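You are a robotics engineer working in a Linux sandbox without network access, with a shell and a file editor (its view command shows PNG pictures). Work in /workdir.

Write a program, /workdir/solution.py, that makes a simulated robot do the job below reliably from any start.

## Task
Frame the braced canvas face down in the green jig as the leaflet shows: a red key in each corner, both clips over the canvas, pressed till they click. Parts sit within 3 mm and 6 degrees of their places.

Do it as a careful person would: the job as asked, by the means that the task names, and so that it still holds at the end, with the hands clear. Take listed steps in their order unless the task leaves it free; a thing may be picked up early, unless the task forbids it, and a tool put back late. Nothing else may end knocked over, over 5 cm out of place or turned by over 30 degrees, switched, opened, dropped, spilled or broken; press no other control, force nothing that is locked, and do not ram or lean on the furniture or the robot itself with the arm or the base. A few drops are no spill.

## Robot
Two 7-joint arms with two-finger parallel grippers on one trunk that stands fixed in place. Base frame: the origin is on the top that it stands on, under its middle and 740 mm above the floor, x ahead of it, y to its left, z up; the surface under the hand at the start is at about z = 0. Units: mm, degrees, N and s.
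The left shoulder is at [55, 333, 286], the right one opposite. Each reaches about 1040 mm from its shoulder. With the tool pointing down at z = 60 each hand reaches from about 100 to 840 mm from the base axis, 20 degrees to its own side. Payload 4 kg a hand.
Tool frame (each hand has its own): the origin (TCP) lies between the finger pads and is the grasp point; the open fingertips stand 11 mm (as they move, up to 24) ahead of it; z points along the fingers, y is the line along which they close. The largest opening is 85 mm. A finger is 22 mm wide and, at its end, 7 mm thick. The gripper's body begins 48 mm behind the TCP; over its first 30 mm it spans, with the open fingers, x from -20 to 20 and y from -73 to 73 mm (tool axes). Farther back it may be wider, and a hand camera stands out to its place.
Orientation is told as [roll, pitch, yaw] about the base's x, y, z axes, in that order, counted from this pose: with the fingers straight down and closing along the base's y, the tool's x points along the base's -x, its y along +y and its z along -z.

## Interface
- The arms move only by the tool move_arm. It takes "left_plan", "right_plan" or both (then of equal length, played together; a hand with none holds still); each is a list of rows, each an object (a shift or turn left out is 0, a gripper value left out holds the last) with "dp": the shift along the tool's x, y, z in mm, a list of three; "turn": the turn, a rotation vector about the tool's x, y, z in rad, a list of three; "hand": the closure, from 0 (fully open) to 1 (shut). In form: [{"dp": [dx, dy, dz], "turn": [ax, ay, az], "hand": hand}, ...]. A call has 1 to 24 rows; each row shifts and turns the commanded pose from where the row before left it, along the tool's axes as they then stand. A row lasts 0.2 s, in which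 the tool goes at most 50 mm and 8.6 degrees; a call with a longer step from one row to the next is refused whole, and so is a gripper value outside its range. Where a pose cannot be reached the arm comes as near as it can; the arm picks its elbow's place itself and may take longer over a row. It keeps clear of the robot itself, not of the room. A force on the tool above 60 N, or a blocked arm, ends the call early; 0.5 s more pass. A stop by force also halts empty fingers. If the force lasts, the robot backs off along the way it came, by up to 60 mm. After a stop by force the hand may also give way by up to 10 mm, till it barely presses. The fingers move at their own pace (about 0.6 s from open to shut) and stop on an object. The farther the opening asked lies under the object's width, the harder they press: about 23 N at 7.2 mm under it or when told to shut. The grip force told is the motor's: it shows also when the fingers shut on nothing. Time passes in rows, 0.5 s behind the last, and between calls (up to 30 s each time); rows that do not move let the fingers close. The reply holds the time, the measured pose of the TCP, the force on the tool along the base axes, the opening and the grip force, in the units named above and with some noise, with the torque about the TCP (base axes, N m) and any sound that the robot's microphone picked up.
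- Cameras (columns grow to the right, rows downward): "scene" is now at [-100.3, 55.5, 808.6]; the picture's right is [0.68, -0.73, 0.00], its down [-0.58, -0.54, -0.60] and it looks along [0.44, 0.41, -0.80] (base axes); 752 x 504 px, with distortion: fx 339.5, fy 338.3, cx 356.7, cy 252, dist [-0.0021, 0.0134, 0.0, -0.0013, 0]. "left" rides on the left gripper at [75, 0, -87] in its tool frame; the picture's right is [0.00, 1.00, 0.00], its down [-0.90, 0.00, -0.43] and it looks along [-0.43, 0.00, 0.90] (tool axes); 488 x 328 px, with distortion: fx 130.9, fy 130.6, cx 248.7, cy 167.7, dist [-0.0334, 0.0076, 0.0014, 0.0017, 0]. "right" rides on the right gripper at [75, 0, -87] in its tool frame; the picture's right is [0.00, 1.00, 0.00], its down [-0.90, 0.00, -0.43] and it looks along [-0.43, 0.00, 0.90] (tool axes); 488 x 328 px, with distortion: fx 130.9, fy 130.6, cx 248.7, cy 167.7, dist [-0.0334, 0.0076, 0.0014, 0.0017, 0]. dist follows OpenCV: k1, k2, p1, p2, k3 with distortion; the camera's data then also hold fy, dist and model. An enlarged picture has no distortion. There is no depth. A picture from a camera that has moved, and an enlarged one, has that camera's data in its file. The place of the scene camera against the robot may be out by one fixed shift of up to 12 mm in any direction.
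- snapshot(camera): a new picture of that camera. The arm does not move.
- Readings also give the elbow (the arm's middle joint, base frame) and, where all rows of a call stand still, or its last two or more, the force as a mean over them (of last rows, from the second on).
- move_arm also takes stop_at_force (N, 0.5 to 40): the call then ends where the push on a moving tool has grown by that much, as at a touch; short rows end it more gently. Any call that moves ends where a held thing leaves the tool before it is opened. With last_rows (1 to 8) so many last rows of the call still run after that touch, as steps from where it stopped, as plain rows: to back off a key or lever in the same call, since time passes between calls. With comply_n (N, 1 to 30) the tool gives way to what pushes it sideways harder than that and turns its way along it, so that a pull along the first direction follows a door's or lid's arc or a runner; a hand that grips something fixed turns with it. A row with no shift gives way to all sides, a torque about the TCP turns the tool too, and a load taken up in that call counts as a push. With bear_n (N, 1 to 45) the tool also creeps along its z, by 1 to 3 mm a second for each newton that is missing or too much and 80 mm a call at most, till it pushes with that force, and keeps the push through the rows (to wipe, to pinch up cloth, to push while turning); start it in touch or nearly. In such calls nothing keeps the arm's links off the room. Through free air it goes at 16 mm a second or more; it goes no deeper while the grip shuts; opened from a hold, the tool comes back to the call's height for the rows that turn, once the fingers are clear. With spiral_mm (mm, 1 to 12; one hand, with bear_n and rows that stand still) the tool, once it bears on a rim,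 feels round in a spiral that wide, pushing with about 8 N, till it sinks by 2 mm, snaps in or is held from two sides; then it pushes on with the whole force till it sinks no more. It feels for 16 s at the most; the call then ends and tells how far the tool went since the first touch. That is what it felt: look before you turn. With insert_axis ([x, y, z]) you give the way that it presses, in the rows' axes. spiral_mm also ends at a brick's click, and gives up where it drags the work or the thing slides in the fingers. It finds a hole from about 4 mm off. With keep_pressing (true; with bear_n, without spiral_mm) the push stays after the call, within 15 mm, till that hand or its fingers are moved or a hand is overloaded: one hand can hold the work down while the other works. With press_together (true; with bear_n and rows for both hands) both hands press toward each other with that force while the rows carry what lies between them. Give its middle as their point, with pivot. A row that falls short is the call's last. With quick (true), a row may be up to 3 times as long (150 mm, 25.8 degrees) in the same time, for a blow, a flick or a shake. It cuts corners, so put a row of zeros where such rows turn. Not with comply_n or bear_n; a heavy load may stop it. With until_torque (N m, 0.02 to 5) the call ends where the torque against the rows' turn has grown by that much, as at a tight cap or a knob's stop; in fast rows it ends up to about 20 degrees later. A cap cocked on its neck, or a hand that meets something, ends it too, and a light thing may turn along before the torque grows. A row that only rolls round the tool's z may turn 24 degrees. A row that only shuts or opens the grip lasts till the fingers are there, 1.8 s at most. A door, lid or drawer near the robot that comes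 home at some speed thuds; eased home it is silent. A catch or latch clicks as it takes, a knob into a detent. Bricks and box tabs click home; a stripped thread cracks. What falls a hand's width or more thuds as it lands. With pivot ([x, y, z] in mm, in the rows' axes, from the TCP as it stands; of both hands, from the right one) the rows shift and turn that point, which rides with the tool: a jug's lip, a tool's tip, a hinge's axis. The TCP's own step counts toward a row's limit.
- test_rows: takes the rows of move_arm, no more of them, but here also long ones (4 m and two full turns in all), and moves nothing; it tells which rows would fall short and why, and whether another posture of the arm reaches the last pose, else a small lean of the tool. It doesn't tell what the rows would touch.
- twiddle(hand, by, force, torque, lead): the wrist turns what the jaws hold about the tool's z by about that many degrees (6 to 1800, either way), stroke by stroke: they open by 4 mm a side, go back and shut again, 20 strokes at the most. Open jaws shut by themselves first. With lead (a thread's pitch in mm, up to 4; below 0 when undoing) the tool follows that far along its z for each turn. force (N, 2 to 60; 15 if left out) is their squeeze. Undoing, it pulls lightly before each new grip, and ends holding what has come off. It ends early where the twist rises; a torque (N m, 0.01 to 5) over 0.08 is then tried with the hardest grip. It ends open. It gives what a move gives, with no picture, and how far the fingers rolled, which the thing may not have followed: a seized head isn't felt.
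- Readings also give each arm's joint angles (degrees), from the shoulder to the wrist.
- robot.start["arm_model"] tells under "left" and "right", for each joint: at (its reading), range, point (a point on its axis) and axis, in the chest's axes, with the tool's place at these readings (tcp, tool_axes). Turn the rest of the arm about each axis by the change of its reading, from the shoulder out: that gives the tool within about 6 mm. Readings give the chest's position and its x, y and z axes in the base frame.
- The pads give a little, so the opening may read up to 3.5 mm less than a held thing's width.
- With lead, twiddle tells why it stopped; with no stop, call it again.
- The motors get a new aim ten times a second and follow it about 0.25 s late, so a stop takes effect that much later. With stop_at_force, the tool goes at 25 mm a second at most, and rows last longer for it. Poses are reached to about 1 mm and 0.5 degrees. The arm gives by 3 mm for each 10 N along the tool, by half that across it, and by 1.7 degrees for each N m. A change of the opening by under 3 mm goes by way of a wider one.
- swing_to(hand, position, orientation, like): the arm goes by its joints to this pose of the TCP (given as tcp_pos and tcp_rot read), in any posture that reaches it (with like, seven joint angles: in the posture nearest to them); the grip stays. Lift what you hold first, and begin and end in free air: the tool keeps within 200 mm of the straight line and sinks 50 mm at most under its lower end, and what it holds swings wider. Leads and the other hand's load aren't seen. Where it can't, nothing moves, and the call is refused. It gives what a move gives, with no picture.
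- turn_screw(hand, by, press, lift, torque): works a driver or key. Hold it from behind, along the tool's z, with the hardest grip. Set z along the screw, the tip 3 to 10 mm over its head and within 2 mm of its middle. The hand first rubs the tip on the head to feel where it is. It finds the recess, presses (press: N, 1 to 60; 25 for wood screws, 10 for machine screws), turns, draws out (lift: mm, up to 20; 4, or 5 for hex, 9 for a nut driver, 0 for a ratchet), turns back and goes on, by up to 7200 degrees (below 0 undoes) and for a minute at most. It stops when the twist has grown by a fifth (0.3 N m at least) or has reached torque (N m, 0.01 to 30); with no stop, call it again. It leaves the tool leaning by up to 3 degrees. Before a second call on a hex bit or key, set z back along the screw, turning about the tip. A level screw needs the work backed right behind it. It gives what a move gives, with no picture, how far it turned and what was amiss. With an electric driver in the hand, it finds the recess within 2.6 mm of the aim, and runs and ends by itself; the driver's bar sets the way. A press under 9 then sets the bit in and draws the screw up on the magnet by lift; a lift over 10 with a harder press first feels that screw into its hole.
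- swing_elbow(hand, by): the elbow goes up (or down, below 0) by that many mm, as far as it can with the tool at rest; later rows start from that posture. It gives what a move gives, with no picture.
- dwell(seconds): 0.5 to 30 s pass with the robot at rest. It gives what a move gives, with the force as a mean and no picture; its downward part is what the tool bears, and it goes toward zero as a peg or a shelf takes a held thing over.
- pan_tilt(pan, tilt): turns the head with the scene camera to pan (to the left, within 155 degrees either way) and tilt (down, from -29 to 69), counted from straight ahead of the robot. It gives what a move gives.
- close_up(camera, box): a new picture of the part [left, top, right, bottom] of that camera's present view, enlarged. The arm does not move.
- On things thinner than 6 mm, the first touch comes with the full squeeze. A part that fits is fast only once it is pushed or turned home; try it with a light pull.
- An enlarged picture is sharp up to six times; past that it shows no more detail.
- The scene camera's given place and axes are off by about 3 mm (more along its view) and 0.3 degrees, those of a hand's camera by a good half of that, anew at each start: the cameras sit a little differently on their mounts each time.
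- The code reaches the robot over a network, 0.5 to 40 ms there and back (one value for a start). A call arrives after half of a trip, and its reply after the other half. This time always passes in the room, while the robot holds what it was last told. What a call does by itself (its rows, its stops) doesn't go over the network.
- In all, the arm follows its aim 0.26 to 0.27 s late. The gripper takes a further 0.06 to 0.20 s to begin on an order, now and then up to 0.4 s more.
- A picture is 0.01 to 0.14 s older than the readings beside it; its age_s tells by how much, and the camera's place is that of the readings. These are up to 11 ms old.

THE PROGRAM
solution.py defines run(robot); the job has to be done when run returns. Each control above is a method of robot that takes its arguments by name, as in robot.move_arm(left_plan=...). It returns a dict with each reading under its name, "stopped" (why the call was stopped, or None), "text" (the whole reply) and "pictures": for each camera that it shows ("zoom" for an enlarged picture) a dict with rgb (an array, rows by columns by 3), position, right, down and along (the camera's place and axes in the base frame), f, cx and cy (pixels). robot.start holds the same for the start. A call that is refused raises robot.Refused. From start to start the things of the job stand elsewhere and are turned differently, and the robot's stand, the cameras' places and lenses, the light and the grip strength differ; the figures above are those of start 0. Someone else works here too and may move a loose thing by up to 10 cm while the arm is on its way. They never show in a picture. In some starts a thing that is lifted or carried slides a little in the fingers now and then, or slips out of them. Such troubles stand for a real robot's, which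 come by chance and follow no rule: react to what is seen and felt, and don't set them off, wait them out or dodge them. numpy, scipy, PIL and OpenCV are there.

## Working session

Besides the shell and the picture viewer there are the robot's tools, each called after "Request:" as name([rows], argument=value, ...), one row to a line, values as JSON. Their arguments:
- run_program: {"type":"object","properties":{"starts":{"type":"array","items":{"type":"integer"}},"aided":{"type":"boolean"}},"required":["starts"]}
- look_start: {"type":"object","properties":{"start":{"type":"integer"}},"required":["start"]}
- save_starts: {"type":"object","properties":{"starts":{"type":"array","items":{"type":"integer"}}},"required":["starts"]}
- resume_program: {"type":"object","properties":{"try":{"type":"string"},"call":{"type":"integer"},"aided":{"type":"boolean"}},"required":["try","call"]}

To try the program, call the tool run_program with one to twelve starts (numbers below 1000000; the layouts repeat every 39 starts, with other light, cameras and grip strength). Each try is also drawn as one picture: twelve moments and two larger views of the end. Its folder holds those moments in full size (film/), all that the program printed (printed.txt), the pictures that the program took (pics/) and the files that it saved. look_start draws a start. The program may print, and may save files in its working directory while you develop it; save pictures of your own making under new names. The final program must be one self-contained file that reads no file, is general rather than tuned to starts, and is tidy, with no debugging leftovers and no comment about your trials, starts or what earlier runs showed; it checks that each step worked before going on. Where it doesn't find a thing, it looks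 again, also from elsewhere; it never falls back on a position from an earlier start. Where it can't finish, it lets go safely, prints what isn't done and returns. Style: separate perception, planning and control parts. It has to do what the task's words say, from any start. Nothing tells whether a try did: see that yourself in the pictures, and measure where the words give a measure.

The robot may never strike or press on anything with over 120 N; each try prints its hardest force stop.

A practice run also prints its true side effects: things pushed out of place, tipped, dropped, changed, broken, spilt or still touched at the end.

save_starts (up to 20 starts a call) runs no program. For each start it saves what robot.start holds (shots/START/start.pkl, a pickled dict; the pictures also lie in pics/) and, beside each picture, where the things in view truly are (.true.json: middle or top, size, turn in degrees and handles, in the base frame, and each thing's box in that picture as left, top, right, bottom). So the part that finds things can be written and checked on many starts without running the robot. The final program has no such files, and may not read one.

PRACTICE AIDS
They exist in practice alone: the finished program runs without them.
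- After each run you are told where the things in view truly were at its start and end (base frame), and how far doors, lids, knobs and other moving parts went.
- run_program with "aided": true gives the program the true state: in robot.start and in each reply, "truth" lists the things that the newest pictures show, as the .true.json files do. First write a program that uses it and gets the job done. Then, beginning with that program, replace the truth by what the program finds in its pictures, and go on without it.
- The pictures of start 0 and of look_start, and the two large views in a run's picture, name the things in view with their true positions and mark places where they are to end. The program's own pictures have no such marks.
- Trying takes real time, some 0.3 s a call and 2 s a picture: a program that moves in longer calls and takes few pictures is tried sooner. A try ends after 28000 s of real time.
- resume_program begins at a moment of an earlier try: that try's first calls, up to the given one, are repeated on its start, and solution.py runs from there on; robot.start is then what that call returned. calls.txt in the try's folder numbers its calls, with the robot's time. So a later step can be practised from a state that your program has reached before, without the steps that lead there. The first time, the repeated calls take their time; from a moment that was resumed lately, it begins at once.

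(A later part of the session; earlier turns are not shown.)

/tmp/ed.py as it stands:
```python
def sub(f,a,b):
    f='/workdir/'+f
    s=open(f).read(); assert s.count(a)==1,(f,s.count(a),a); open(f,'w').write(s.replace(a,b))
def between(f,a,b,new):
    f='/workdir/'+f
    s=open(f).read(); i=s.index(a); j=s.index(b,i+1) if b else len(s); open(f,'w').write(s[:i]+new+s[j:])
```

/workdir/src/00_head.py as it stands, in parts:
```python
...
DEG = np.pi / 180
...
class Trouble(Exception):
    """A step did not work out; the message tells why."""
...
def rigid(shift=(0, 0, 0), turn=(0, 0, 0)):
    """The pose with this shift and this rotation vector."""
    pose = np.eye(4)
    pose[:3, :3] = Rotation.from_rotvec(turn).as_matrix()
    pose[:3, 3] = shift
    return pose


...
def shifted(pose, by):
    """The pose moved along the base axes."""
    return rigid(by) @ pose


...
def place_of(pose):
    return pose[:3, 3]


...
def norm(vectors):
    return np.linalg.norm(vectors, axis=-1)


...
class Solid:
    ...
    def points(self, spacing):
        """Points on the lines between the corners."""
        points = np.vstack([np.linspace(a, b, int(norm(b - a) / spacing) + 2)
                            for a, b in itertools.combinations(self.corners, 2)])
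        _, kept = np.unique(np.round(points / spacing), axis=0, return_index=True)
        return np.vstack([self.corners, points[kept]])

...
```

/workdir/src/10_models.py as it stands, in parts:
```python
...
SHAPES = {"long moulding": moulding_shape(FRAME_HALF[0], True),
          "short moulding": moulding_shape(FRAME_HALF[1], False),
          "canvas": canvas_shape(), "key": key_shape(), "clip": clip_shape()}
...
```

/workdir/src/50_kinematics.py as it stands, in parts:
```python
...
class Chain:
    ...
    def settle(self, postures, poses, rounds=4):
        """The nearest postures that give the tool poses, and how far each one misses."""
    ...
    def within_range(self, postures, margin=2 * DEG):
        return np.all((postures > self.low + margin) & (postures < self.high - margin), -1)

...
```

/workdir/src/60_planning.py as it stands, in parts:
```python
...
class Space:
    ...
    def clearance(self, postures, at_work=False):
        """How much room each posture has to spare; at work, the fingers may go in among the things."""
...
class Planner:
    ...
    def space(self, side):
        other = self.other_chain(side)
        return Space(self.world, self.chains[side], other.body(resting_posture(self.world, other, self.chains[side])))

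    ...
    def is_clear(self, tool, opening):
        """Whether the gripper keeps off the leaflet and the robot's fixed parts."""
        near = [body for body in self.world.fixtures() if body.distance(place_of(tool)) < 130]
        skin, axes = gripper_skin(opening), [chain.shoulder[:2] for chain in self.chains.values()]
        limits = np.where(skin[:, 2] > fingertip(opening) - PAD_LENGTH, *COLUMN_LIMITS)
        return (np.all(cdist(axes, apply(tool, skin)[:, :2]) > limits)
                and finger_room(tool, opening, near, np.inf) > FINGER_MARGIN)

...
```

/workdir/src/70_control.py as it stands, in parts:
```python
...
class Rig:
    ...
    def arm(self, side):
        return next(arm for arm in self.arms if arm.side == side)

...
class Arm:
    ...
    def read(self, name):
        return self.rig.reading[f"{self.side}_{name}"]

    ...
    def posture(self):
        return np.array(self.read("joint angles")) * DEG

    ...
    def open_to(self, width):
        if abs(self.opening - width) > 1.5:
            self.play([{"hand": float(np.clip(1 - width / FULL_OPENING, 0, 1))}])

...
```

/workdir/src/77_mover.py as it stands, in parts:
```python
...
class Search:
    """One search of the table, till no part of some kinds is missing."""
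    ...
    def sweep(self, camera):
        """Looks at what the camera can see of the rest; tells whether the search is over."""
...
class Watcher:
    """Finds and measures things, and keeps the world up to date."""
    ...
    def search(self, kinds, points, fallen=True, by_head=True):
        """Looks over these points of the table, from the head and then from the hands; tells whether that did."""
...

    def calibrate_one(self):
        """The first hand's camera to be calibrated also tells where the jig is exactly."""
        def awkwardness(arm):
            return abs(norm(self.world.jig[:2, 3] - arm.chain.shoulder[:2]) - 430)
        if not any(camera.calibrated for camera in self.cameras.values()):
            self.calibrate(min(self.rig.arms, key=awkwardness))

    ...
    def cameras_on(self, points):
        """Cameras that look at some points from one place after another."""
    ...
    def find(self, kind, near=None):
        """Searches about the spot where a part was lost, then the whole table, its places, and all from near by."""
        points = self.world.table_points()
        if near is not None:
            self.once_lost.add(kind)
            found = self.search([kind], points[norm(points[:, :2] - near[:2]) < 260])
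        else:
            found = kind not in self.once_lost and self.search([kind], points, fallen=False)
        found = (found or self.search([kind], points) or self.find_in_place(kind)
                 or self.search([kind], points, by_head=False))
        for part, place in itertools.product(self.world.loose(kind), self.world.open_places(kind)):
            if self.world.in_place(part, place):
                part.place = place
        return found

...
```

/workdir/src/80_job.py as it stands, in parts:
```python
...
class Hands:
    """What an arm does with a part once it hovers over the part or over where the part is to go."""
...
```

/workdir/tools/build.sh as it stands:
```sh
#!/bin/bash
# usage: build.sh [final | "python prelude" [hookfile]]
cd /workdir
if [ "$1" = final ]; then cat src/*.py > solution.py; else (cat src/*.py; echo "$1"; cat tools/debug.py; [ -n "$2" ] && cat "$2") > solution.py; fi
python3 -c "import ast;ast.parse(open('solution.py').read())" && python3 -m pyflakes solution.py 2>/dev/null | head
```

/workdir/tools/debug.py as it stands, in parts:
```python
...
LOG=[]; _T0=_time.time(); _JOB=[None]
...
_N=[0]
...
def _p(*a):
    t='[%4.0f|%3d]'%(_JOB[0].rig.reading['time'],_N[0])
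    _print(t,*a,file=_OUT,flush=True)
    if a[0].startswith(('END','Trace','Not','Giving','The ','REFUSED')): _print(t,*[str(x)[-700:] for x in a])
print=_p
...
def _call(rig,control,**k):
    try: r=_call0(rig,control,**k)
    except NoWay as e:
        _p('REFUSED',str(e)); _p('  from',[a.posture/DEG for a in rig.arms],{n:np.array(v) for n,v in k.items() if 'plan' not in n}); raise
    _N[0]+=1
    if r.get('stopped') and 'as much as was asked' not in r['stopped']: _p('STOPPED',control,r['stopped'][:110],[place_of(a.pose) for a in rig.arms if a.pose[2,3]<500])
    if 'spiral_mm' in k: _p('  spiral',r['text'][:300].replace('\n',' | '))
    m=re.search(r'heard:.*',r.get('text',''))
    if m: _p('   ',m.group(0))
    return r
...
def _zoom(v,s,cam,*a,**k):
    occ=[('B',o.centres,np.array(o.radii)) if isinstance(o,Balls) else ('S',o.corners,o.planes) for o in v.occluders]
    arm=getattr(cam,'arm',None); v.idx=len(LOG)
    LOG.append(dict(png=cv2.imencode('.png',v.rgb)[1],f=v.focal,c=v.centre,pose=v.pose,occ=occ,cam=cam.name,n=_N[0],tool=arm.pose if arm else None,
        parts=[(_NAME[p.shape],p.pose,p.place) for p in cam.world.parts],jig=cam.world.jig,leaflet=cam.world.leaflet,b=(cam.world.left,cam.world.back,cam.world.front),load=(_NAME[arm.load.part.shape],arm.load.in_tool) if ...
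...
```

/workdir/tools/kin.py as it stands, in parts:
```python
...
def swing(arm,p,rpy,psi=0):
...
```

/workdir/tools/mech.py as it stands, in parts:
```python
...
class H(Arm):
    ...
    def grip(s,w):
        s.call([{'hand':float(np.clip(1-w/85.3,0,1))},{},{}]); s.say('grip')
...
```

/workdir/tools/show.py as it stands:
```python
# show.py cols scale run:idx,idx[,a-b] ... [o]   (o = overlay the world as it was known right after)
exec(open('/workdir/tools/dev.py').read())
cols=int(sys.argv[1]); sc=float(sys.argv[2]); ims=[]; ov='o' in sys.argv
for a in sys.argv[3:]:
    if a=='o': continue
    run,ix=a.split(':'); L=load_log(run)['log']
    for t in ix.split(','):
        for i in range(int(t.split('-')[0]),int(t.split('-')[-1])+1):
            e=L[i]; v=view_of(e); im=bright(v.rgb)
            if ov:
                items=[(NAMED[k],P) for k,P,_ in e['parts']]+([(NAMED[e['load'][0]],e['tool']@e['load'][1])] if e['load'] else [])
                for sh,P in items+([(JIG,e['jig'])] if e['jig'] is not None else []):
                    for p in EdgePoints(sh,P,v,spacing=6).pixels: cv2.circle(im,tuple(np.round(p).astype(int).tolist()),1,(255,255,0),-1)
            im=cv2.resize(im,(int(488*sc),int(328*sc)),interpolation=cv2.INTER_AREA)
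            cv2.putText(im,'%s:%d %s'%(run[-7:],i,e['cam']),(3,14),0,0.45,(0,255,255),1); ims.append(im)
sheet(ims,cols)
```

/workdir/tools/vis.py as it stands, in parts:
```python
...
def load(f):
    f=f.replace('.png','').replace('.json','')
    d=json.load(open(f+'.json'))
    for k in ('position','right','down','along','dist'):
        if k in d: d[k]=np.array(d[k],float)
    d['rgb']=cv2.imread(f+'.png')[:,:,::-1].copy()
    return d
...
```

```bash
cd /workdir; cat > tools/hook_drop.py <<'EOF'
# practice only: let keys and clips fall, to exercise the recovery
_DROPS=dict(globals().get('DROPS',{'key':2,'clip':4}))
_R=[None]
def _drop(job,arm,reach):
    part=arm.load.part
    if _R[0] is None: _R[0]=np.random.default_rng(int(np.sum(job.rig.robot.start['pictures']['scene']['rgb'],dtype=np.int64)))
    r=_R[0]
    for _ in range(20):
        shift=np.r_[r.uniform(-reach,reach,2),r.uniform(0,12)]
        axis=r.uniform(0,2*np.pi); tilt=r.uniform(0,25)*DEG*np.array([np.cos(axis),np.sin(axis),0])
        T=rigid(place_of(arm.aim)+shift,tilt)@shifted(arm.aim,-place_of(arm.aim))
        q,miss=arm.chain.settle(arm.posture[None],T)
        if miss[0]<1 and job.planner.space(arm.side).clearance(q,True)[0]>8 and arm.chain.within_range(q,5*DEG)[0] and job.planner.is_clear(T,40):
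            arm.swing(q[0],T); break
    _DROPS[part.kind]-=1
    _p('DROP',part.kind,place_of(arm.pose),len(LOG))
    arm.open_to(arm.opening+8); arm.grip()
    raise Trouble('dropped in practice')
_ml=Watcher.measure_load
def _ml2(w,arm):
    job=_JOB[0]; part=arm.load.part
    if _DROPS.get(part.kind,0)>0 and arm.load.goal.place is not None and (int(w.rig.reading['time']*7)%4 or part.kind=='clip'):
        _drop(job,arm,40)
    return _ml(w,arm)
Watcher.measure_load=_ml2
_pk=Hands.pick
def _pk2(h,arm,part,grasp,goal):
    _pk(h,arm,part,grasp,goal)
    if _DROPS.get(part.kind,0)>0 and not part.astray and int(arm.rig.reading['time']*7)%4==0: _drop(_JOB[0],arm,25)
Hands.pick=_pk2
EOF
python3 - <<'EOF'
exec(open('/tmp/ed.py').read())
sub('tools/debug.py','''    _N[0]+=1
''','''    _N[0]+=1
    if 'truth' in r: _TRUTH[0]=r['truth']
''')
sub('tools/debug.py','_N=[0]\n','_N=[0]; _TRUTH=[None]\n')
sub('tools/debug.py',"LOG.append(dict(png=","LOG.append(dict(truth=_TRUTH[0],png=")
EOF
python3 - <<'EOF'
import json,glob
f=sorted(glob.glob('/workdir/shots/3/pics/*.true.json'))[0]
d=json.load(open(f)); print(d.keys()); print([t for t in d['things'] if 'clip' in t['name'] or 'key' in t['name']][:3])
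EOF
grep -n "def settle" -A16 src/50_kinematics.py
```

```text
dict_keys(['time_s', 'things'])
[{'name': 'butterfly key', 'centre': [266.0, 489.0, 8.0], 'size': [22.0, 13.0, 15.0], 'yaw': 46.0, 'tilt': 0, 'foot_top_z': [0.0, 15.0], 'box': [343, 33, 356, 49]}, {'name': 'butterfly key', 'centre': [135.0, 87.0, 8.0], 'size': [22.0, 13.0, 15.0], 'yaw': 164.0, 'tilt': 0, 'foot_top_z': [0.0, 15.0]}, {'name': 'butterfly key', 'centre': [297.0, 408.0, 8.0], 'size': [22.0, 13.0, 15.0], 'yaw': 65.0, 'tilt': 0, 'foot_top_z': [0.0, 15.0], 'box': [305, 52, 318, 64]}]
81:    def settle(self, postures, poses, rounds=4):
82-        """The nearest postures that give the tool poses, and how far each one misses."""
83-        for last in range(rounds, -1, -1):
84-            frames = self.frames(postures)
85-            tools = frames[:, 7]
86-            turn = Rotation.from_matrix(poses[..., :3, :3] @ tools[:, :3, :3].transpose(0, 2, 1))
87-            miss = np.c_[poses[..., :3, 3] - tools[:, :3, 3], TURN_WEIGHT * turn.as_rotvec()]
88-            if not last:
89-                return postures, norm(miss)
90-            axes = np.stack([frames[:, j, :3, 2 - j % 2] * self.signs[j] for j in range(7)], 1)
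91-            levers = tools[:, None, :3, 3] - frames[:, :7, :3, 3]
92-            rates = np.concatenate([np.cross(axes, levers), TURN_WEIGHT * axes], 2)
93-            gain = np.linalg.solve(rates.transpose(0, 2, 1) @ rates + 4 * np.eye(6), miss[..., None])
94-            postures = postures + (rates @ gain)[..., 0].clip(-0.4, 0.4)
95-
96-    def within_range(self, postures, margin=2 * DEG):
97-        return np.all((postures > self.low + margin) & (postures < self.high - margin), -1)
```

```bash
cd /workdir; python3 - <<'EOF'
exec(open('/tmp/ed.py').read())
sub('src/77_mover.py','''            self.once_lost.add(kind)
            found = self.search([kind], points[norm(points[:, :2] - near[:2]) < 260])
''','''            self.once_lost.add(kind)
            away = norm(points[:, :2] - near[:2])
            found = (SHAPES[kind].small and self.search_closely(kind, points[away < 110])
                     or self.search([kind], points[away < 260]))
''')
sub('src/77_mover.py','''    def calibrate_one(self):
''','''    def search_closely(self, kind, points):
        """Looks over the same points from one place after another; tells whether that did."""
        return len(points) and any(Search(self.world, [kind], points, True).sweep(camera)
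                                   for camera in self.cameras_on(points))

    def calibrate_one(self):
''')
EOF
tools/build.sh "LIMIT=2000" tools/hook_drop.py
```

```text
(no output)
```

Request:
run_program(starts=[196,199,202,205,208], aided=true)

```text
start 196: the program ran to its end; ended at 1020 s after 622 calls; force stops 0; side effects: none; picture: runs/033_start196/film.png
truly, at the start (base frame, mm): long frame moulding middle [332.0, 108.0, 15.0], turned 170.0 degrees; butterfly key middle [429.0, 322.0, 8.0], turned 14.0 degrees; short frame moulding middle [122.0, -72.0, 11.0], turned 101.0 degrees; butterfly key middle [162.0, 102.0, 8.0], turned 146.0 degrees; long frame moulding middle [316.0, 232.0, 15.0], turned 7.0 degrees; butterfly key middle [268.0, 366.0, 8.0], turned 55.0 degrees; short frame moulding middle [319.0, -301.0, 11.0], turned -39.0 degrees; butterfly key middle [158.0, 62.0, 8.0], turned -48.0 degrees; braced canvas middle [202.0, -521.0, 8.0], turned -8.0 degrees; canvas clip middle [218.0, 351.0, 8.0], turned 144.0 degrees; canvas clip middle [325.0, 404.0, 8.0], turned -76.0 degrees; picture frame leaflet middle [574.0, -93.0, 133.0], turned -90.0 degrees
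truly, at the end (base frame, mm): long frame moulding middle [374.0, -100.0, 27.0], turned 90.0 degrees; butterfly key middle [376.0, 8.0, 26.0], turned -43.0 degrees; short frame moulding middle [295.0, 4.0, 23.0], turned -180.0 degrees; butterfly key middle [213.0, 7.0, 26.0], turned -135.0 degrees; long frame moulding middle [216.0, -100.0, 27.0], turned -90.0 degrees; butterfly key middle [377.0, -207.0, 26.0], turned 45.0 degrees; short frame moulding middle [295.0, -204.0, 23.0], turned 0.0 degrees; butterfly key middle [213.0, -208.0, 26.0], turned -45.0 degrees; braced canvas middle [295.0, -101.0, 26.0], turned 91.0 degrees; canvas clip middle [227.0, -100.0, 42.0], turned -88.0 degrees; canvas clip middle [363.0, -100.0, 42.0], turned 90.0 degrees
[ 360|249] REFUSED swing_to was refused: it found no way there; nothing moved
[ 625|394] REFUSED swing_to was refused: it found no way there; nothing moved
[ 627|395] REFUSED swing_to was refused: it found no way there; nothing moved
[1020|619] The frame is finished.
[1020|619] END real 1514 cpu 272 pics 281 fitted 11

start 199: the program ran to its end; ended at 897 s after 519 calls; force stops 0; side effects: none; picture: runs/033_start199/film.png
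truly, at the start (base frame, mm): long frame moulding middle [520.0, 351.0, 15.0], turned -65.0 degrees; butterfly key middle [474.0, 726.0, 8.0], turned -143.0 degrees; short frame moulding middle [138.0, 131.0, 11.0], turned -48.0 degrees; butterfly key middle [565.0, 477.0, 8.0], turned -41.0 degrees; long frame moulding middle [335.0, 579.0, 15.0], turned -123.0 degrees; butterfly key middle [619.0, 456.0, 8.0], turned -164.0 degrees; short frame moulding middle [155.0, 3.0, 11.0], turned 140.0 degrees; butterfly key middle [221.0, 430.0, 8.0], turned 171.0 degrees; braced canvas middle [125.0, -140.0, 8.0], turned -39.0 degrees; canvas clip middle [190.0, 336.0, 8.0], turned -42.0 degrees; canvas clip middle [722.0, 395.0, 8.0], turned -96.0 degrees; picture frame leaflet middle [558.0, 30.0, 133.0], turned -131.0 degrees
truly, at the end (base frame, mm): long frame moulding middle [406.0, 160.0, 27.0], turned 45.0 degrees; butterfly key middle [369.0, 349.0, 26.0], turned 180.0 degrees; short frame moulding middle [276.0, 142.0, 23.0], turned -45.0 degrees; butterfly key middle [484.0, 233.0, 26.0], turned -92.0 degrees; long frame moulding middle [295.0, 271.0, 27.0], turned -135.0 degrees; butterfly key middle [331.0, 82.0, 26.0], turned 179.0 degrees; short frame moulding middle [424.0, 289.0, 23.0], turned 135.0 degrees; butterfly key middle [217.0, 198.0, 26.0], turned -89.0 degrees; braced canvas middle [350.0, 216.0, 26.0], turned 45.0 degrees; canvas clip middle [398.0, 167.0, 42.0], turned 45.0 degrees; canvas clip middle [492.0, 175.0, 8.0], turned -41.0 degrees
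[ 261|198] REFUSED swing_to was refused: it found no way there; nothing moved
[ 262|199] REFUSED swing_to was refused: it found no way there; nothing moved
[ 263|200] REFUSED swing_to was refused: it found no way there; nothing moved
[ 880|515] Giving up: no clip can be brought to its place
[ 897|516] Not fitted: 1 x clip
[ 897|516] END real 1203 cpu 196 pics 204 fitted 10

start 202: the program ran to its end; ended at 1055 s after 593 calls; force stops 0; side effects: none; picture: runs/033_start202/film.png
truly, at the start (base frame, mm): long frame moulding middle [266.0, 95.0, 15.0], turned 1.0 degrees; butterfly key middle [275.0, 329.0, 8.0], turned 109.0 degrees; short frame moulding middle [235.0, -294.0, 11.0], turned -177.0 degrees; butterfly key middle [89.0, 167.0, 8.0], turned -104.0 degrees; long frame moulding middle [307.0, 193.0, 15.0], turned -2.0 degrees; butterfly key middle [195.0, 268.0, 8.0], turned 89.0 degrees; short frame moulding middle [362.0, -390.0, 11.0], turned -7.0 degrees; butterfly key middle [353.0, 281.0, 8.0], turned -146.0 degrees; braced canvas middle [238.0, -517.0, 8.0], turned 4.0 degrees; canvas clip middle [12.0, 179.0, 8.0], turned -30.0 degrees; canvas clip middle [438.0, 269.0, 8.0], turned 28.0 degrees; picture frame leaflet middle [587.0, -25.0, 133.0], turned -86.0 degrees; grooved post middle [264.0, -769.0, 79.0], turned 180.0 degrees; square pot rim middle [230.0, -663.0, 9.0], turned -90.0 degrees; grooved post middle [264.0, -827.0, 79.0], turned 180.0 degrees; grooved post middle [206.0, -769.0, 79.0], turned 180.0 degrees
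truly, at the end (base frame, mm): long frame moulding middle [373.0, -100.0, 27.0], turned 90.0 degrees; butterfly key middle [376.0, 7.0, 26.0], turned 135.0 degrees; short frame moulding middle [295.0, 4.0, 23.0], turned -180.0 degrees; butterfly key middle [213.0, 8.0, 26.0], turned -135.0 degrees; long frame moulding middle [217.0, -99.0, 27.0], turned -90.0 degrees; butterfly key middle [377.0, -207.0, 26.0], turned 45.0 degrees; short frame moulding middle [295.0, -203.0, 23.0], turned 0.0 degrees; butterfly key middle [213.0, -207.0, 26.0], turned 135.0 degrees; braced canvas middle [294.0, -99.0, 26.0], turned 90.0 degrees; canvas clip middle [690.0, 313.0, 5.0], turned 10.0 degrees; canvas clip middle [362.0, -100.0, 42.0], turned 91.0 degrees
[1037|592] Giving up: no clip can be brought to its place
[1054|593] Not fitted: 1 x clip
[1054|593] END real 1425 cpu 263 pics 255 fitted 10

start 205: the program ran to its end; ended at 884 s after 562 calls; force stops 0; side effects: none; picture: runs/033_start205/film.png
truly, at the start (base frame, mm): long frame moulding middle [302.0, 275.0, 15.0], turned 1.0 degrees; butterfly key middle [289.0, 159.0, 8.0], turned -154.0 degrees; short frame moulding middle [178.0, -218.0, 11.0], turned 177.0 degrees; butterfly key middle [345.0, 355.0, 8.0], turned 171.0 degrees; long frame moulding middle [340.0, 528.0, 15.0], turned -167.0 degrees; butterfly key middle [177.0, 184.0, 8.0], turned -161.0 degrees; short frame moulding middle [245.0, -293.0, 11.0], turned -176.0 degrees; butterfly key middle [495.0, 332.0, 8.0], turned -64.0 degrees; braced canvas middle [254.0, -408.0, 8.0], turned -176.0 degrees; canvas clip middle [226.0, 349.0, 8.0], turned 170.0 degrees; canvas clip middle [281.0, 365.0, 8.0],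 turned 15.0 degrees; picture frame leaflet middle [585.0, 46.0, 133.0], turned -101.0 degrees
truly, at the end (base frame, mm): long frame moulding middle [216.0, -1.0, 27.0], turned -90.0 degrees; butterfly key middle [213.0, -108.0, 26.0], turned 135.0 degrees; short frame moulding middle [294.0, 104.0, 23.0], turned -180.0 degrees; butterfly key middle [376.0, 107.0, 26.0], turned 132.0 degrees; long frame moulding middle [372.0, -1.0, 27.0], turned 90.0 degrees; butterfly key middle [213.0, 106.0, 26.0], turned 45.0 degrees; short frame moulding middle [294.0, -104.0, 23.0], turned 0.0 degrees; butterfly key middle [376.0, -108.0, 26.0], turned -136.0 degrees; braced canvas middle [295.0, 0.0, 26.0], turned -90.0 degrees; canvas clip middle [227.0, -1.0, 42.0], turned -89.0 degrees; canvas clip middle [361.0, -1.0, 42.0], turned 91.0 degrees
[ 884|562] The frame is finished.
[ 884|562] END real 1145 cpu 135 pics 217 fitted 11

start 208: the program ran to its end; ended at 720 s after 463 calls; force stops 0; side effects: none; picture: runs/033_start208/film.png
truly, at the start (base frame, mm): long frame moulding middle [338.0, 181.0, 15.0], turned -4.0 degrees; butterfly key middle [153.0, 95.0, 8.0], turned -7.0 degrees; short frame moulding middle [365.0, -204.0, 11.0], turned -170.0 degrees; butterfly key middle [319.0, 474.0, 8.0], turned -76.0 degrees; long frame moulding middle [303.0, 305.0, 15.0], turned 1.0 degrees; butterfly key middle [202.0, 357.0, 8.0], turned 160.0 degrees; short frame moulding middle [245.0, -286.0, 11.0], turned -178.0 degrees; butterfly key middle [276.0, 372.0, 8.0], turned 146.0 degrees; braced canvas middle [287.0, -409.0, 8.0], turned -166.0 degrees; canvas clip middle [91.0, 251.0, 8.0], turned 119.0 degrees; canvas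 clip middle [377.0, 382.0, 8.0], turned 29.0 degrees; picture frame leaflet middle [609.0, 71.0, 133.0], turned -87.0 degrees
truly, at the end (base frame, mm): long frame moulding middle [374.0, 1.0, 27.0], turned 90.0 degrees; butterfly key middle [213.0, 107.0, 26.0], turned 46.0 degrees; short frame moulding middle [295.0, 104.0, 23.0], turned 180.0 degrees; butterfly key middle [377.0, -106.0, 26.0], turned 45.0 degrees; long frame moulding middle [216.0, 0.0, 27.0], turned -90.0 degrees; butterfly key middle [377.0, 108.0, 26.0], turned 138.0 degrees; short frame moulding middle [294.0, -104.0, 23.0], turned 0.0 degrees; butterfly key middle [213.0, -108.0, 26.0], turned 134.0 degrees; braced canvas middle [295.0, 1.0, 26.0], turned -90.0 degrees; canvas clip middle [363.0, 0.0, 42.0], turned 92.0 degrees; canvas clip middle [312.0, -49.0, 29.0], turned 134.0 degrees
[ 689|462] Giving up: no clip can be brought to its place
[ 720|463] Not fitted: 1 x clip
[ 720|463] END real 971 cpu 141 pics 176 fitted 10
```

```bash
cd /workdir; for s in 199 202 208; do echo == $s; awk '/DROP/{p=1} p' runs/033_start$s/trace.txt | grep -v "frame \|lower left\|press \|key seen\|heard\|grip " | cut -c1-150 | grep -n -A400 "DROP clip" | cut -d: -f2- | sed 's/^[0-9]*-//' | head -48; done
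```

```text
== 199
[ 464|324] DROP clip [444.9 162.3 119. ] 128
 dropped in practice
[ 473|328] see [444.7 161.9   0. ] 147 left 129
0.41 alt 0.28 0.41 0.28 [130]
0.41 alt 0.26 0.26 0.35 [131]
0.60 alt 0.37 0.50 0.50 [132]
0.57 alt 0.33 0.46 0.46 [133]
[ 484|334] see [444.7 161.9   0. ] 147 left 134
0.42 alt 0.26 0.40 0.31 [135]
0.66 alt 0.39 0.65 0.30 [138]
0.40 alt 0.22 0.35 0.30 [139]
0.34 alt 0.26 0.24 0.35 [140]
0.67 alt 0.50 0.49 0.51 [141]
[ 498|344] PLAN clip3 right (483.1 158.6 0.0|-65.3) -> None (477.3 144.8 0.0|-65.3) lean 0 gc 0.0 open 0 cost 1.7 6.1s
0.66 alt 0.61 0.41 0.40 [142]
[ 526|352]   dragged to (476.0 144.4 0.0|-67.3)
[ 526|352] PLAN clip3 left (476.0 144.4 0.0|-67.3) -> None (523.4 353.7 0.0|-45.2) lean 12 gc 1.2 open 24 cost 4.1 1.9s
0.81  [143]
0.77 (0.2 -0.1 0.8|0.0 -0.1 -0.2) [144]
[ 558|367] PLAN clip3 left (523.4 353.7 0.0|-45.2) -> None (608.3 381.7 21.2|-90.0 t72) lean -12 gc 0.7 open 34 cost 2.9 1.2s
0.79  [145]
0.68 (-0.5 -0.4 -1.1|-0.2 0.3 -0.1) [146]
[ 599|385] see [609.2 382.6   0. ] 148 left 148
0.71 alt 0.34 0.38 0.36 [149]
[ 599|387] PLAN clip2 left (585.0 391.7 0.0|-91.0) -> None (608.3 381.7 21.4|-90.0 t72) lean -12 gc 1.7 open 34 cost 2.8 3.6s
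0.73 alt 0.46 0.41 0.46 [150]
0.83 (-0.2 -0.2 -0.3|-0.0 0.0 0.0) [151]
[ 646|404] see [609.2 382.6   0. ] 148 left 153
0.78  [154]
[ 646|406] PLAN clip left (609.3 390.0 0.0|90.2) -> 1 (406.0 158.9 34.0|44.8) lean 0 gc 0.5 open 34 cost 0.9 0.8s
0.77  [155]
[ 663|415] DROP clip [439.3 168.  116.5] 156
 dropped in practice
0.32 alt 0.15 0.30 0.26 [157]
0.32 alt 0.19 0.31 0.23 [158]
[ 676|421] see [440.1 168.5   0. ] 151 left 159
0.77  [160]
0.57 alt 0.47 0.57 0.51 [161]
0.40 alt 0.29 0.39 0.32 [162]
[ 686|426] see [440.1 168.5   0. ] 151 left 163
0.38 alt 0.21 0.28 0.27 [164]
0.38 alt 0.22 0.36 0.23 [165]
0.39 alt 0.24 0.32 0.27 [166]
0.31 alt 0.18 0.25 0.29 [167]
0.78  [168]
[ 686|432] PLAN clip right (182.9 329.0 0.0|-42.0) -> 1 (406.0 158.9 34.0|44.8) lean -12 gc 1.2 open 34 cost 3.7 1.0s
0.81  [169]
[ 722|442] DROP clip [424.2 137.2 115.9] 170
== 202
[ 552|366] DROP clip [ 26.8 156.4 108.2] 139
 dropped in practice
0.67 alt 0.37 0.44 0.42 [140]
[ 554|370] PLAN clip2 right (18.3 188.0 0.0|90.7) -> None (364.0 124.4 0.0|44.7) lean -12 gc 0.7 open 34 cost 2.7 5.7s
0.74 alt 0.48 0.43 0.40 [141]
0.58 (0.1 -0.0 -0.4|-0.0 -0.1 0.2) [142]
[ 595|384] PLAN clip2 right (364.0 124.4 0.0|44.7) -> None (605.0 323.2 21.4|0.0 t72) lean -12 gc 1.7 open 34 cost 4.4 4.6s
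0.75 alt 0.45 0.44 0.46 [143]
0.68 (-0.7 0.2 -0.6|0.1 0.0 0.0) [144]
[ 635|399]   route 3 0.1s
[ 648|403] see [605. 322.   0.] 148 left 146
0.68 alt 0.45 0.32 0.50 [147]
[ 648|405] PLAN clip left (596.4 322.7 0.0|-179.2) -> 1 (374.0 -99.9 34.0|89.9) lean 0 gc 0.2 open 34 cost 0.6 1.0s
0.70 alt 0.45 0.35 0.56 [148]
[ 661|413] DROP clip [617.  332.8 106.3] 149
 dropped in practice
0.18 alt 0.10 0.16 0.15 [150]
0.19 alt 0.11 0.19 0.14 [151]
[ 670|419] see [617.  333.4   0. ] 151 left 152
[ 675|421] see [617.  333.4   0. ] 151 left 153
0.24 alt 0.11 0.21 0.15 [154]
0.49 alt 0.30 0.42 0.49 [155]
0.06 alt 0.07 0.09 0.06 [158]
0.44 alt 0.21 0.36 0.32 [161]
0.39 alt 0.05 0.03 0.11 [162]
[ 685|434] see [706.4 160.4   0. ] 36 None 163
[ 692|435] see [694.  309.3   7.1] 1 left 163
0.35 alt 0.16 0.34 0.21 [164]
0.31 alt 0.14 0.25 0.20 [165]
0.31 alt 0.13 0.31 0.18 [166]
0.32 alt 0.14 0.31 0.18 [167]
0.31 alt 0.18 0.30 0.21 [168]
0.32 alt 0.13 0.30 0.16 [169]
[ 692|442] FOUND False 10 cpu 8
0.45 alt 0.37 0.39 0.40 [173]
0.48 alt 0.39 0.42 0.44 [174]
0.36 alt 0.15 0.33 0.23 [175]
0.47 alt 0.29 0.18 0.26 [176]
0.54 alt 0.38 0.44 0.50 [177]
0.41 alt 0.30 0.39 0.34 [178]
0.50 alt 0.30 0.36 0.21 [185]
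0.33 alt 0.18 0.21 0.25 [186]
0.36 alt 0.33 0.34 0.34 [187]
0.37 alt 0.18 0.31 0.23 [188]
0.59 alt 0.34 0.34 0.47 [189]
0.49 alt 0.43 0.22 0.29 [190]
[ 729|468] see [ 136.  -513.1    0. ] 163 right 192
0.39 alt 0.15 0.37 0.24 [195]
== 208
[ 522|369] DROP clip [247.7  31.8 113.5] 137
 dropped in practice
0.65 alt 0.47 0.44 0.58 [138]
0.38 alt 0.27 0.25 0.32 [139]
0.32 alt 0.32 0.23 0.32 [140]
[ 535|376] see [248.1  31.6   0. ] 150 left 141
0.39 alt 0.36 0.32 0.35 [142]
0.35 alt 0.19 0.19 0.23 [143]
0.52 alt 0.24 0.50 0.33 [144]
0.73 alt 0.47 0.43 0.41 [145]
[ 547|382] see [248.1  31.6   0. ] 150 left 146
0.79  [147]
0.42 alt 0.33 0.32 0.35 [148]
0.44 alt 0.22 0.43 0.31 [151]
0.72 alt 0.52 0.40 0.37 [152]
[ 558|392] PLAN clip left (257.3 32.9 31.0|-85.5 t20) -> 0 (216.0 0.3 34.0|-89.9) lean 0 gc 0.2 open 34 cost 2.0 0.9s
0.81  [153]
[ 578|402] DROP clip [204.6  -9.6 111.3] 154
 dropped in practice
0.60 alt 0.18 0.36 0.41 [155]
[ 580|406] PLAN clip left (180.1 17.8 12.0|-179.8) -> 0 (216.0 0.3 34.0|-89.9) lean 0 gc 0.8 open 34 cost 1.5 0.7s
0.41 alt 0.12 0.32 0.37 [156]
 a clip is not where it was seen
0.51 alt 0.36 0.31 0.36 [158]
0.73 alt 0.33 0.41 0.51 [159]
[ 588|412] PLAN clip left (208.9 -50.4 34.0|50.4) -> 1 (373.7 0.3 34.0|89.6) lean 0 gc 0.8 open 34 cost 1.3 1.6s
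0.72 alt 0.39 0.41 0.50 [160]
[ 610|420] DROP clip [377.6  22.  120.4] 161
 dropped in practice
0.80  [162]
[ 612|424] PLAN clip left (350.2 2.7 33.3|69.1) -> 1 (373.7 0.3 34.0|89.6) lean 0 gc 0.2 open 34 cost 1.2 0.7s
0.79  [163]
[ 630|433] DROP clip [381.9  -3.4 113. ] 164
 dropped in practice
0.32 alt 0.29 0.25 0.16 [165]
0.32 alt 0.18 0.00 0.00 [166]
[ 639|439] see [382.   -3.6   0. ] 148 left 167
0.46 alt 0.17 0.30 0.37 [168]
0.61 alt 0.45 0.49 0.34 [169]
[ 639|442] PLAN clip2 None 11.1s
[ 639|442] PLAN clip right (98.5 256.2 0.0|118.5) -> 1 (373.7 0.3 34.0|89.6) lean -24 gc 3.0 open 34 cost 6.0 0.5s
0.71 alt 0.36 0.35 0.44 [170]
0.69 (-0.6 0.2 0.1|0.3 0.1 0.8) [171]
0.79  [174]
[ 689|461] FITTED clip 1 (0.8 -1.0 0.0|1.6) 174
[ 689|461] PLAN clip2 None 12.5s
0.60 alt 0.40 0.41 0.28 [175]
 a clip cannot be taken where it seemed to lie
```

```bash
cd /workdir; cat > tools/tr.sh <<'EOF'
#!/bin/bash
# tr.sh run fromtime [totime]
awk -v a=$2 -v b=${3:-99999} '{t=substr($0,2,4)+0; if (t>=a && t<=b) print}' /workdir/runs/$1/trace.txt | grep -v "  frame \|lower left\|press \|key seen\|heard\|grip " | grep -v "rec.* NO .* 0\.[0-3][0-9]:" | sed 's/ d ([^)]*)//' | cut -c1-140
EOF
chmod +x tools/tr.sh; tools/tr.sh 033_start199 722; echo; tools/tr.sh 033_start202 900 | tail -14
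```

```text
[ 722|442] DROP clip [424.2 137.2 115.9] 170
[ 725|444] Setback: dropped in practice
[ 725|446]   rec clip2 NO (481.7 192.3 12.0|134.2) 0.46:0.46 alt 0.27 0.27 0.41 [171]
[ 725|447]   rec clip1 NO (447.8 231.5 33.3|138.7) 0.40:0.40 alt 0.28 0.31 0.25 [172]
[ 725|448]   rec clip2 NO (340.4 124.6 33.3|131.4) 0.47:0.47 alt 0.37 0.32 0.33 [173]
[ 725|449]   rec clip3 OK (489.9 205.3 24.7|44.8) 0.50:0.50 alt 0.35 0.48 0.49 [174]
[ 725|450]   rec clip3 OK (505.4 220.8 24.7|-135.0) 0.57:0.57 alt 0.43 0.45 0.49 [175]
[ 738|451] see [425. 137.   0.] 151 right 176
[ 738|455]   rec clip2 NO (478.7 188.6 12.0|132.7) 0.49:0.49 alt 0.25 0.34 0.27 [179]
[ 738|456]   rec clip2 NO (337.0 120.5 33.3|133.4) 0.47:0.47 alt 0.33 0.39 0.36 [180]
[ 750|457] see [425. 137.   0.] 151 right 181
[ 750|459]   rec clip2 OK (476.2 188.5 12.0|-48.9) 0.51:0.51 alt 0.45 0.19 0.25 [182]
[ 750|461]   rec clip OK (466.5 83.2 0.0|31.0) 0.77:0.77  [184]
[ 750|461] PLAN clip right (485.3 165.9 0.0|-42.2) -> None (267.6 -13.1 0.0|-45.2) lean 0 gc 4.8 open 34 cost 6.4 9.5s
[ 770|464]   rec clip OK (485.1 166.1 0.0|42.8) 0.80:0.80  [185]
[ 770|464] PLAN clip right (485.1 166.1 0.0|42.8) -> 1 (406.0 158.9 34.0|44.8) lean 0 gc 4.0 open 34 cost 4.6 2.0s
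[ 773|466]   rec clip OK (484.8 166.3 0.0|-42.4) 0.79:0.79  [186]
[ 773|466] PLAN clip right (484.8 166.3 0.0|-42.4) -> None (267.6 -13.1 0.0|-90.2) lean -12 gc 5.5 open 34 cost 7.2 9.6s
[ 784|468]   rec clip OK (485.0 166.2 0.0|61.2) 0.82:0.82  [187]
[ 784|468] PLAN clip right (466.5 83.2 0.0|31.0) -> None (440.6 72.5 0.0|31.0) lean 12 gc 1.0 open 0 cost 2.8 20.3s
[ 809|472]   rec clip OK (466.8 83.0 0.0|31.3) 0.80:0.80  [188]
[ 818|477]   dragged to (440.9 72.3 0.0|31.3)
[ 818|477] PLAN clip right (440.9 72.3 0.0|31.3) -> 1 (406.0 158.9 34.0|44.8) lean -12 gc 1.0 open 34 cost 2.8 1.1s
[ 822|480]   rec clip OK (443.8 73.8 0.0|30.0) 0.82:0.82  [189]
[ 830|485] DROP clip [458.5  83.  108. ] 190
[ 833|487] Setback: dropped in practice
[ 833|489]   rec clip1 NO (375.0 85.3 12.0|-44.6) 0.45:0.45 alt 0.19 0.44 0.37 [191]
[ 833|491]   rec clip2 NO (393.2 103.4 12.0|-45.7) 0.41:0.41 alt 0.11 0.29 0.29 [193]
[ 850|495] see [458.9  82.    0. ] 152 right 197
[ 850|497]   rec clip OK (445.1 69.5 0.0|12.6) 0.82:0.82  [198]
[ 850|497] PLAN clip right (445.1 69.5 0.0|12.6) -> 1 (406.0 158.9 34.0|44.8) lean -24 gc 2.3 open 34 cost 4.6 1.8s
[ 862|500]   rec clip OK (445.3 69.3 0.0|11.1) 0.80:0.80  [199]
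[ 871|506]   inhand clip 0.80:0.80 (0.4 -0.1 -0.5|-0.0 0.0 0.2) [200]
[ 880|515]   rec clip OK (406.3 159.0 34.0|44.6) 0.79:0.79  [203]
[ 880|515] FITTED clip 1 (-0.3 -1.1 0.0|-0.2) 203
[ 880|515] PLAN clip None 11.2s
[ 880|515] Giving up: no clip can be brought to its place
[ 897|516] Not fitted: 1 x clip
[ 897|516] END real 1203 cpu 196 pics 204 fitted 10

[ 989|574]   rec clip OK (353.1 -91.9 33.3|87.9) 0.77:0.77  [248]
[ 997|580]   inhand clip 0.67:0.67 (0.2 0.1 -0.1|-0.1 0.0 0.0) [249]
[1007|589]   rec clip OK (373.5 -99.8 34.0|91.0) 0.84:0.84  [252]
[1007|589] FITTED clip 1 (-0.1 -0.1 0.0|1.3) 252
[1007|589] PLAN clip1 None 19.6s
[1007|590]   rec clip3 NO (502.9 178.2 0.0|-138.0) 0.45: alt 0.00 0.00 0.00 [253]
[1007|590] see [511.2 194.    7.1] 1 None 254
[1037|591] see [511.2 194.    7.1] 1 right 254
[1037|592]   rec clip1 OK (519.4 172.8 0.0|-85.2) 0.87:0.87  [254]
[1037|592] Setback: a clip cannot be taken where it seemed to lie
[1037|592] PLAN clip1 None 14.0s
[1037|592] Giving up: no clip can be brought to its place
[1054|593] Not fitted: 1 x clip
[1054|593] END real 1425 cpu 263 pics 255 fitted 10
```

```bash
cd /workdir; python3 tools/show.py 3 0.85 033_start199:168,185,186,187 033_start202:254,152 033_start208:169,175,167
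```

```text
(no output)
```

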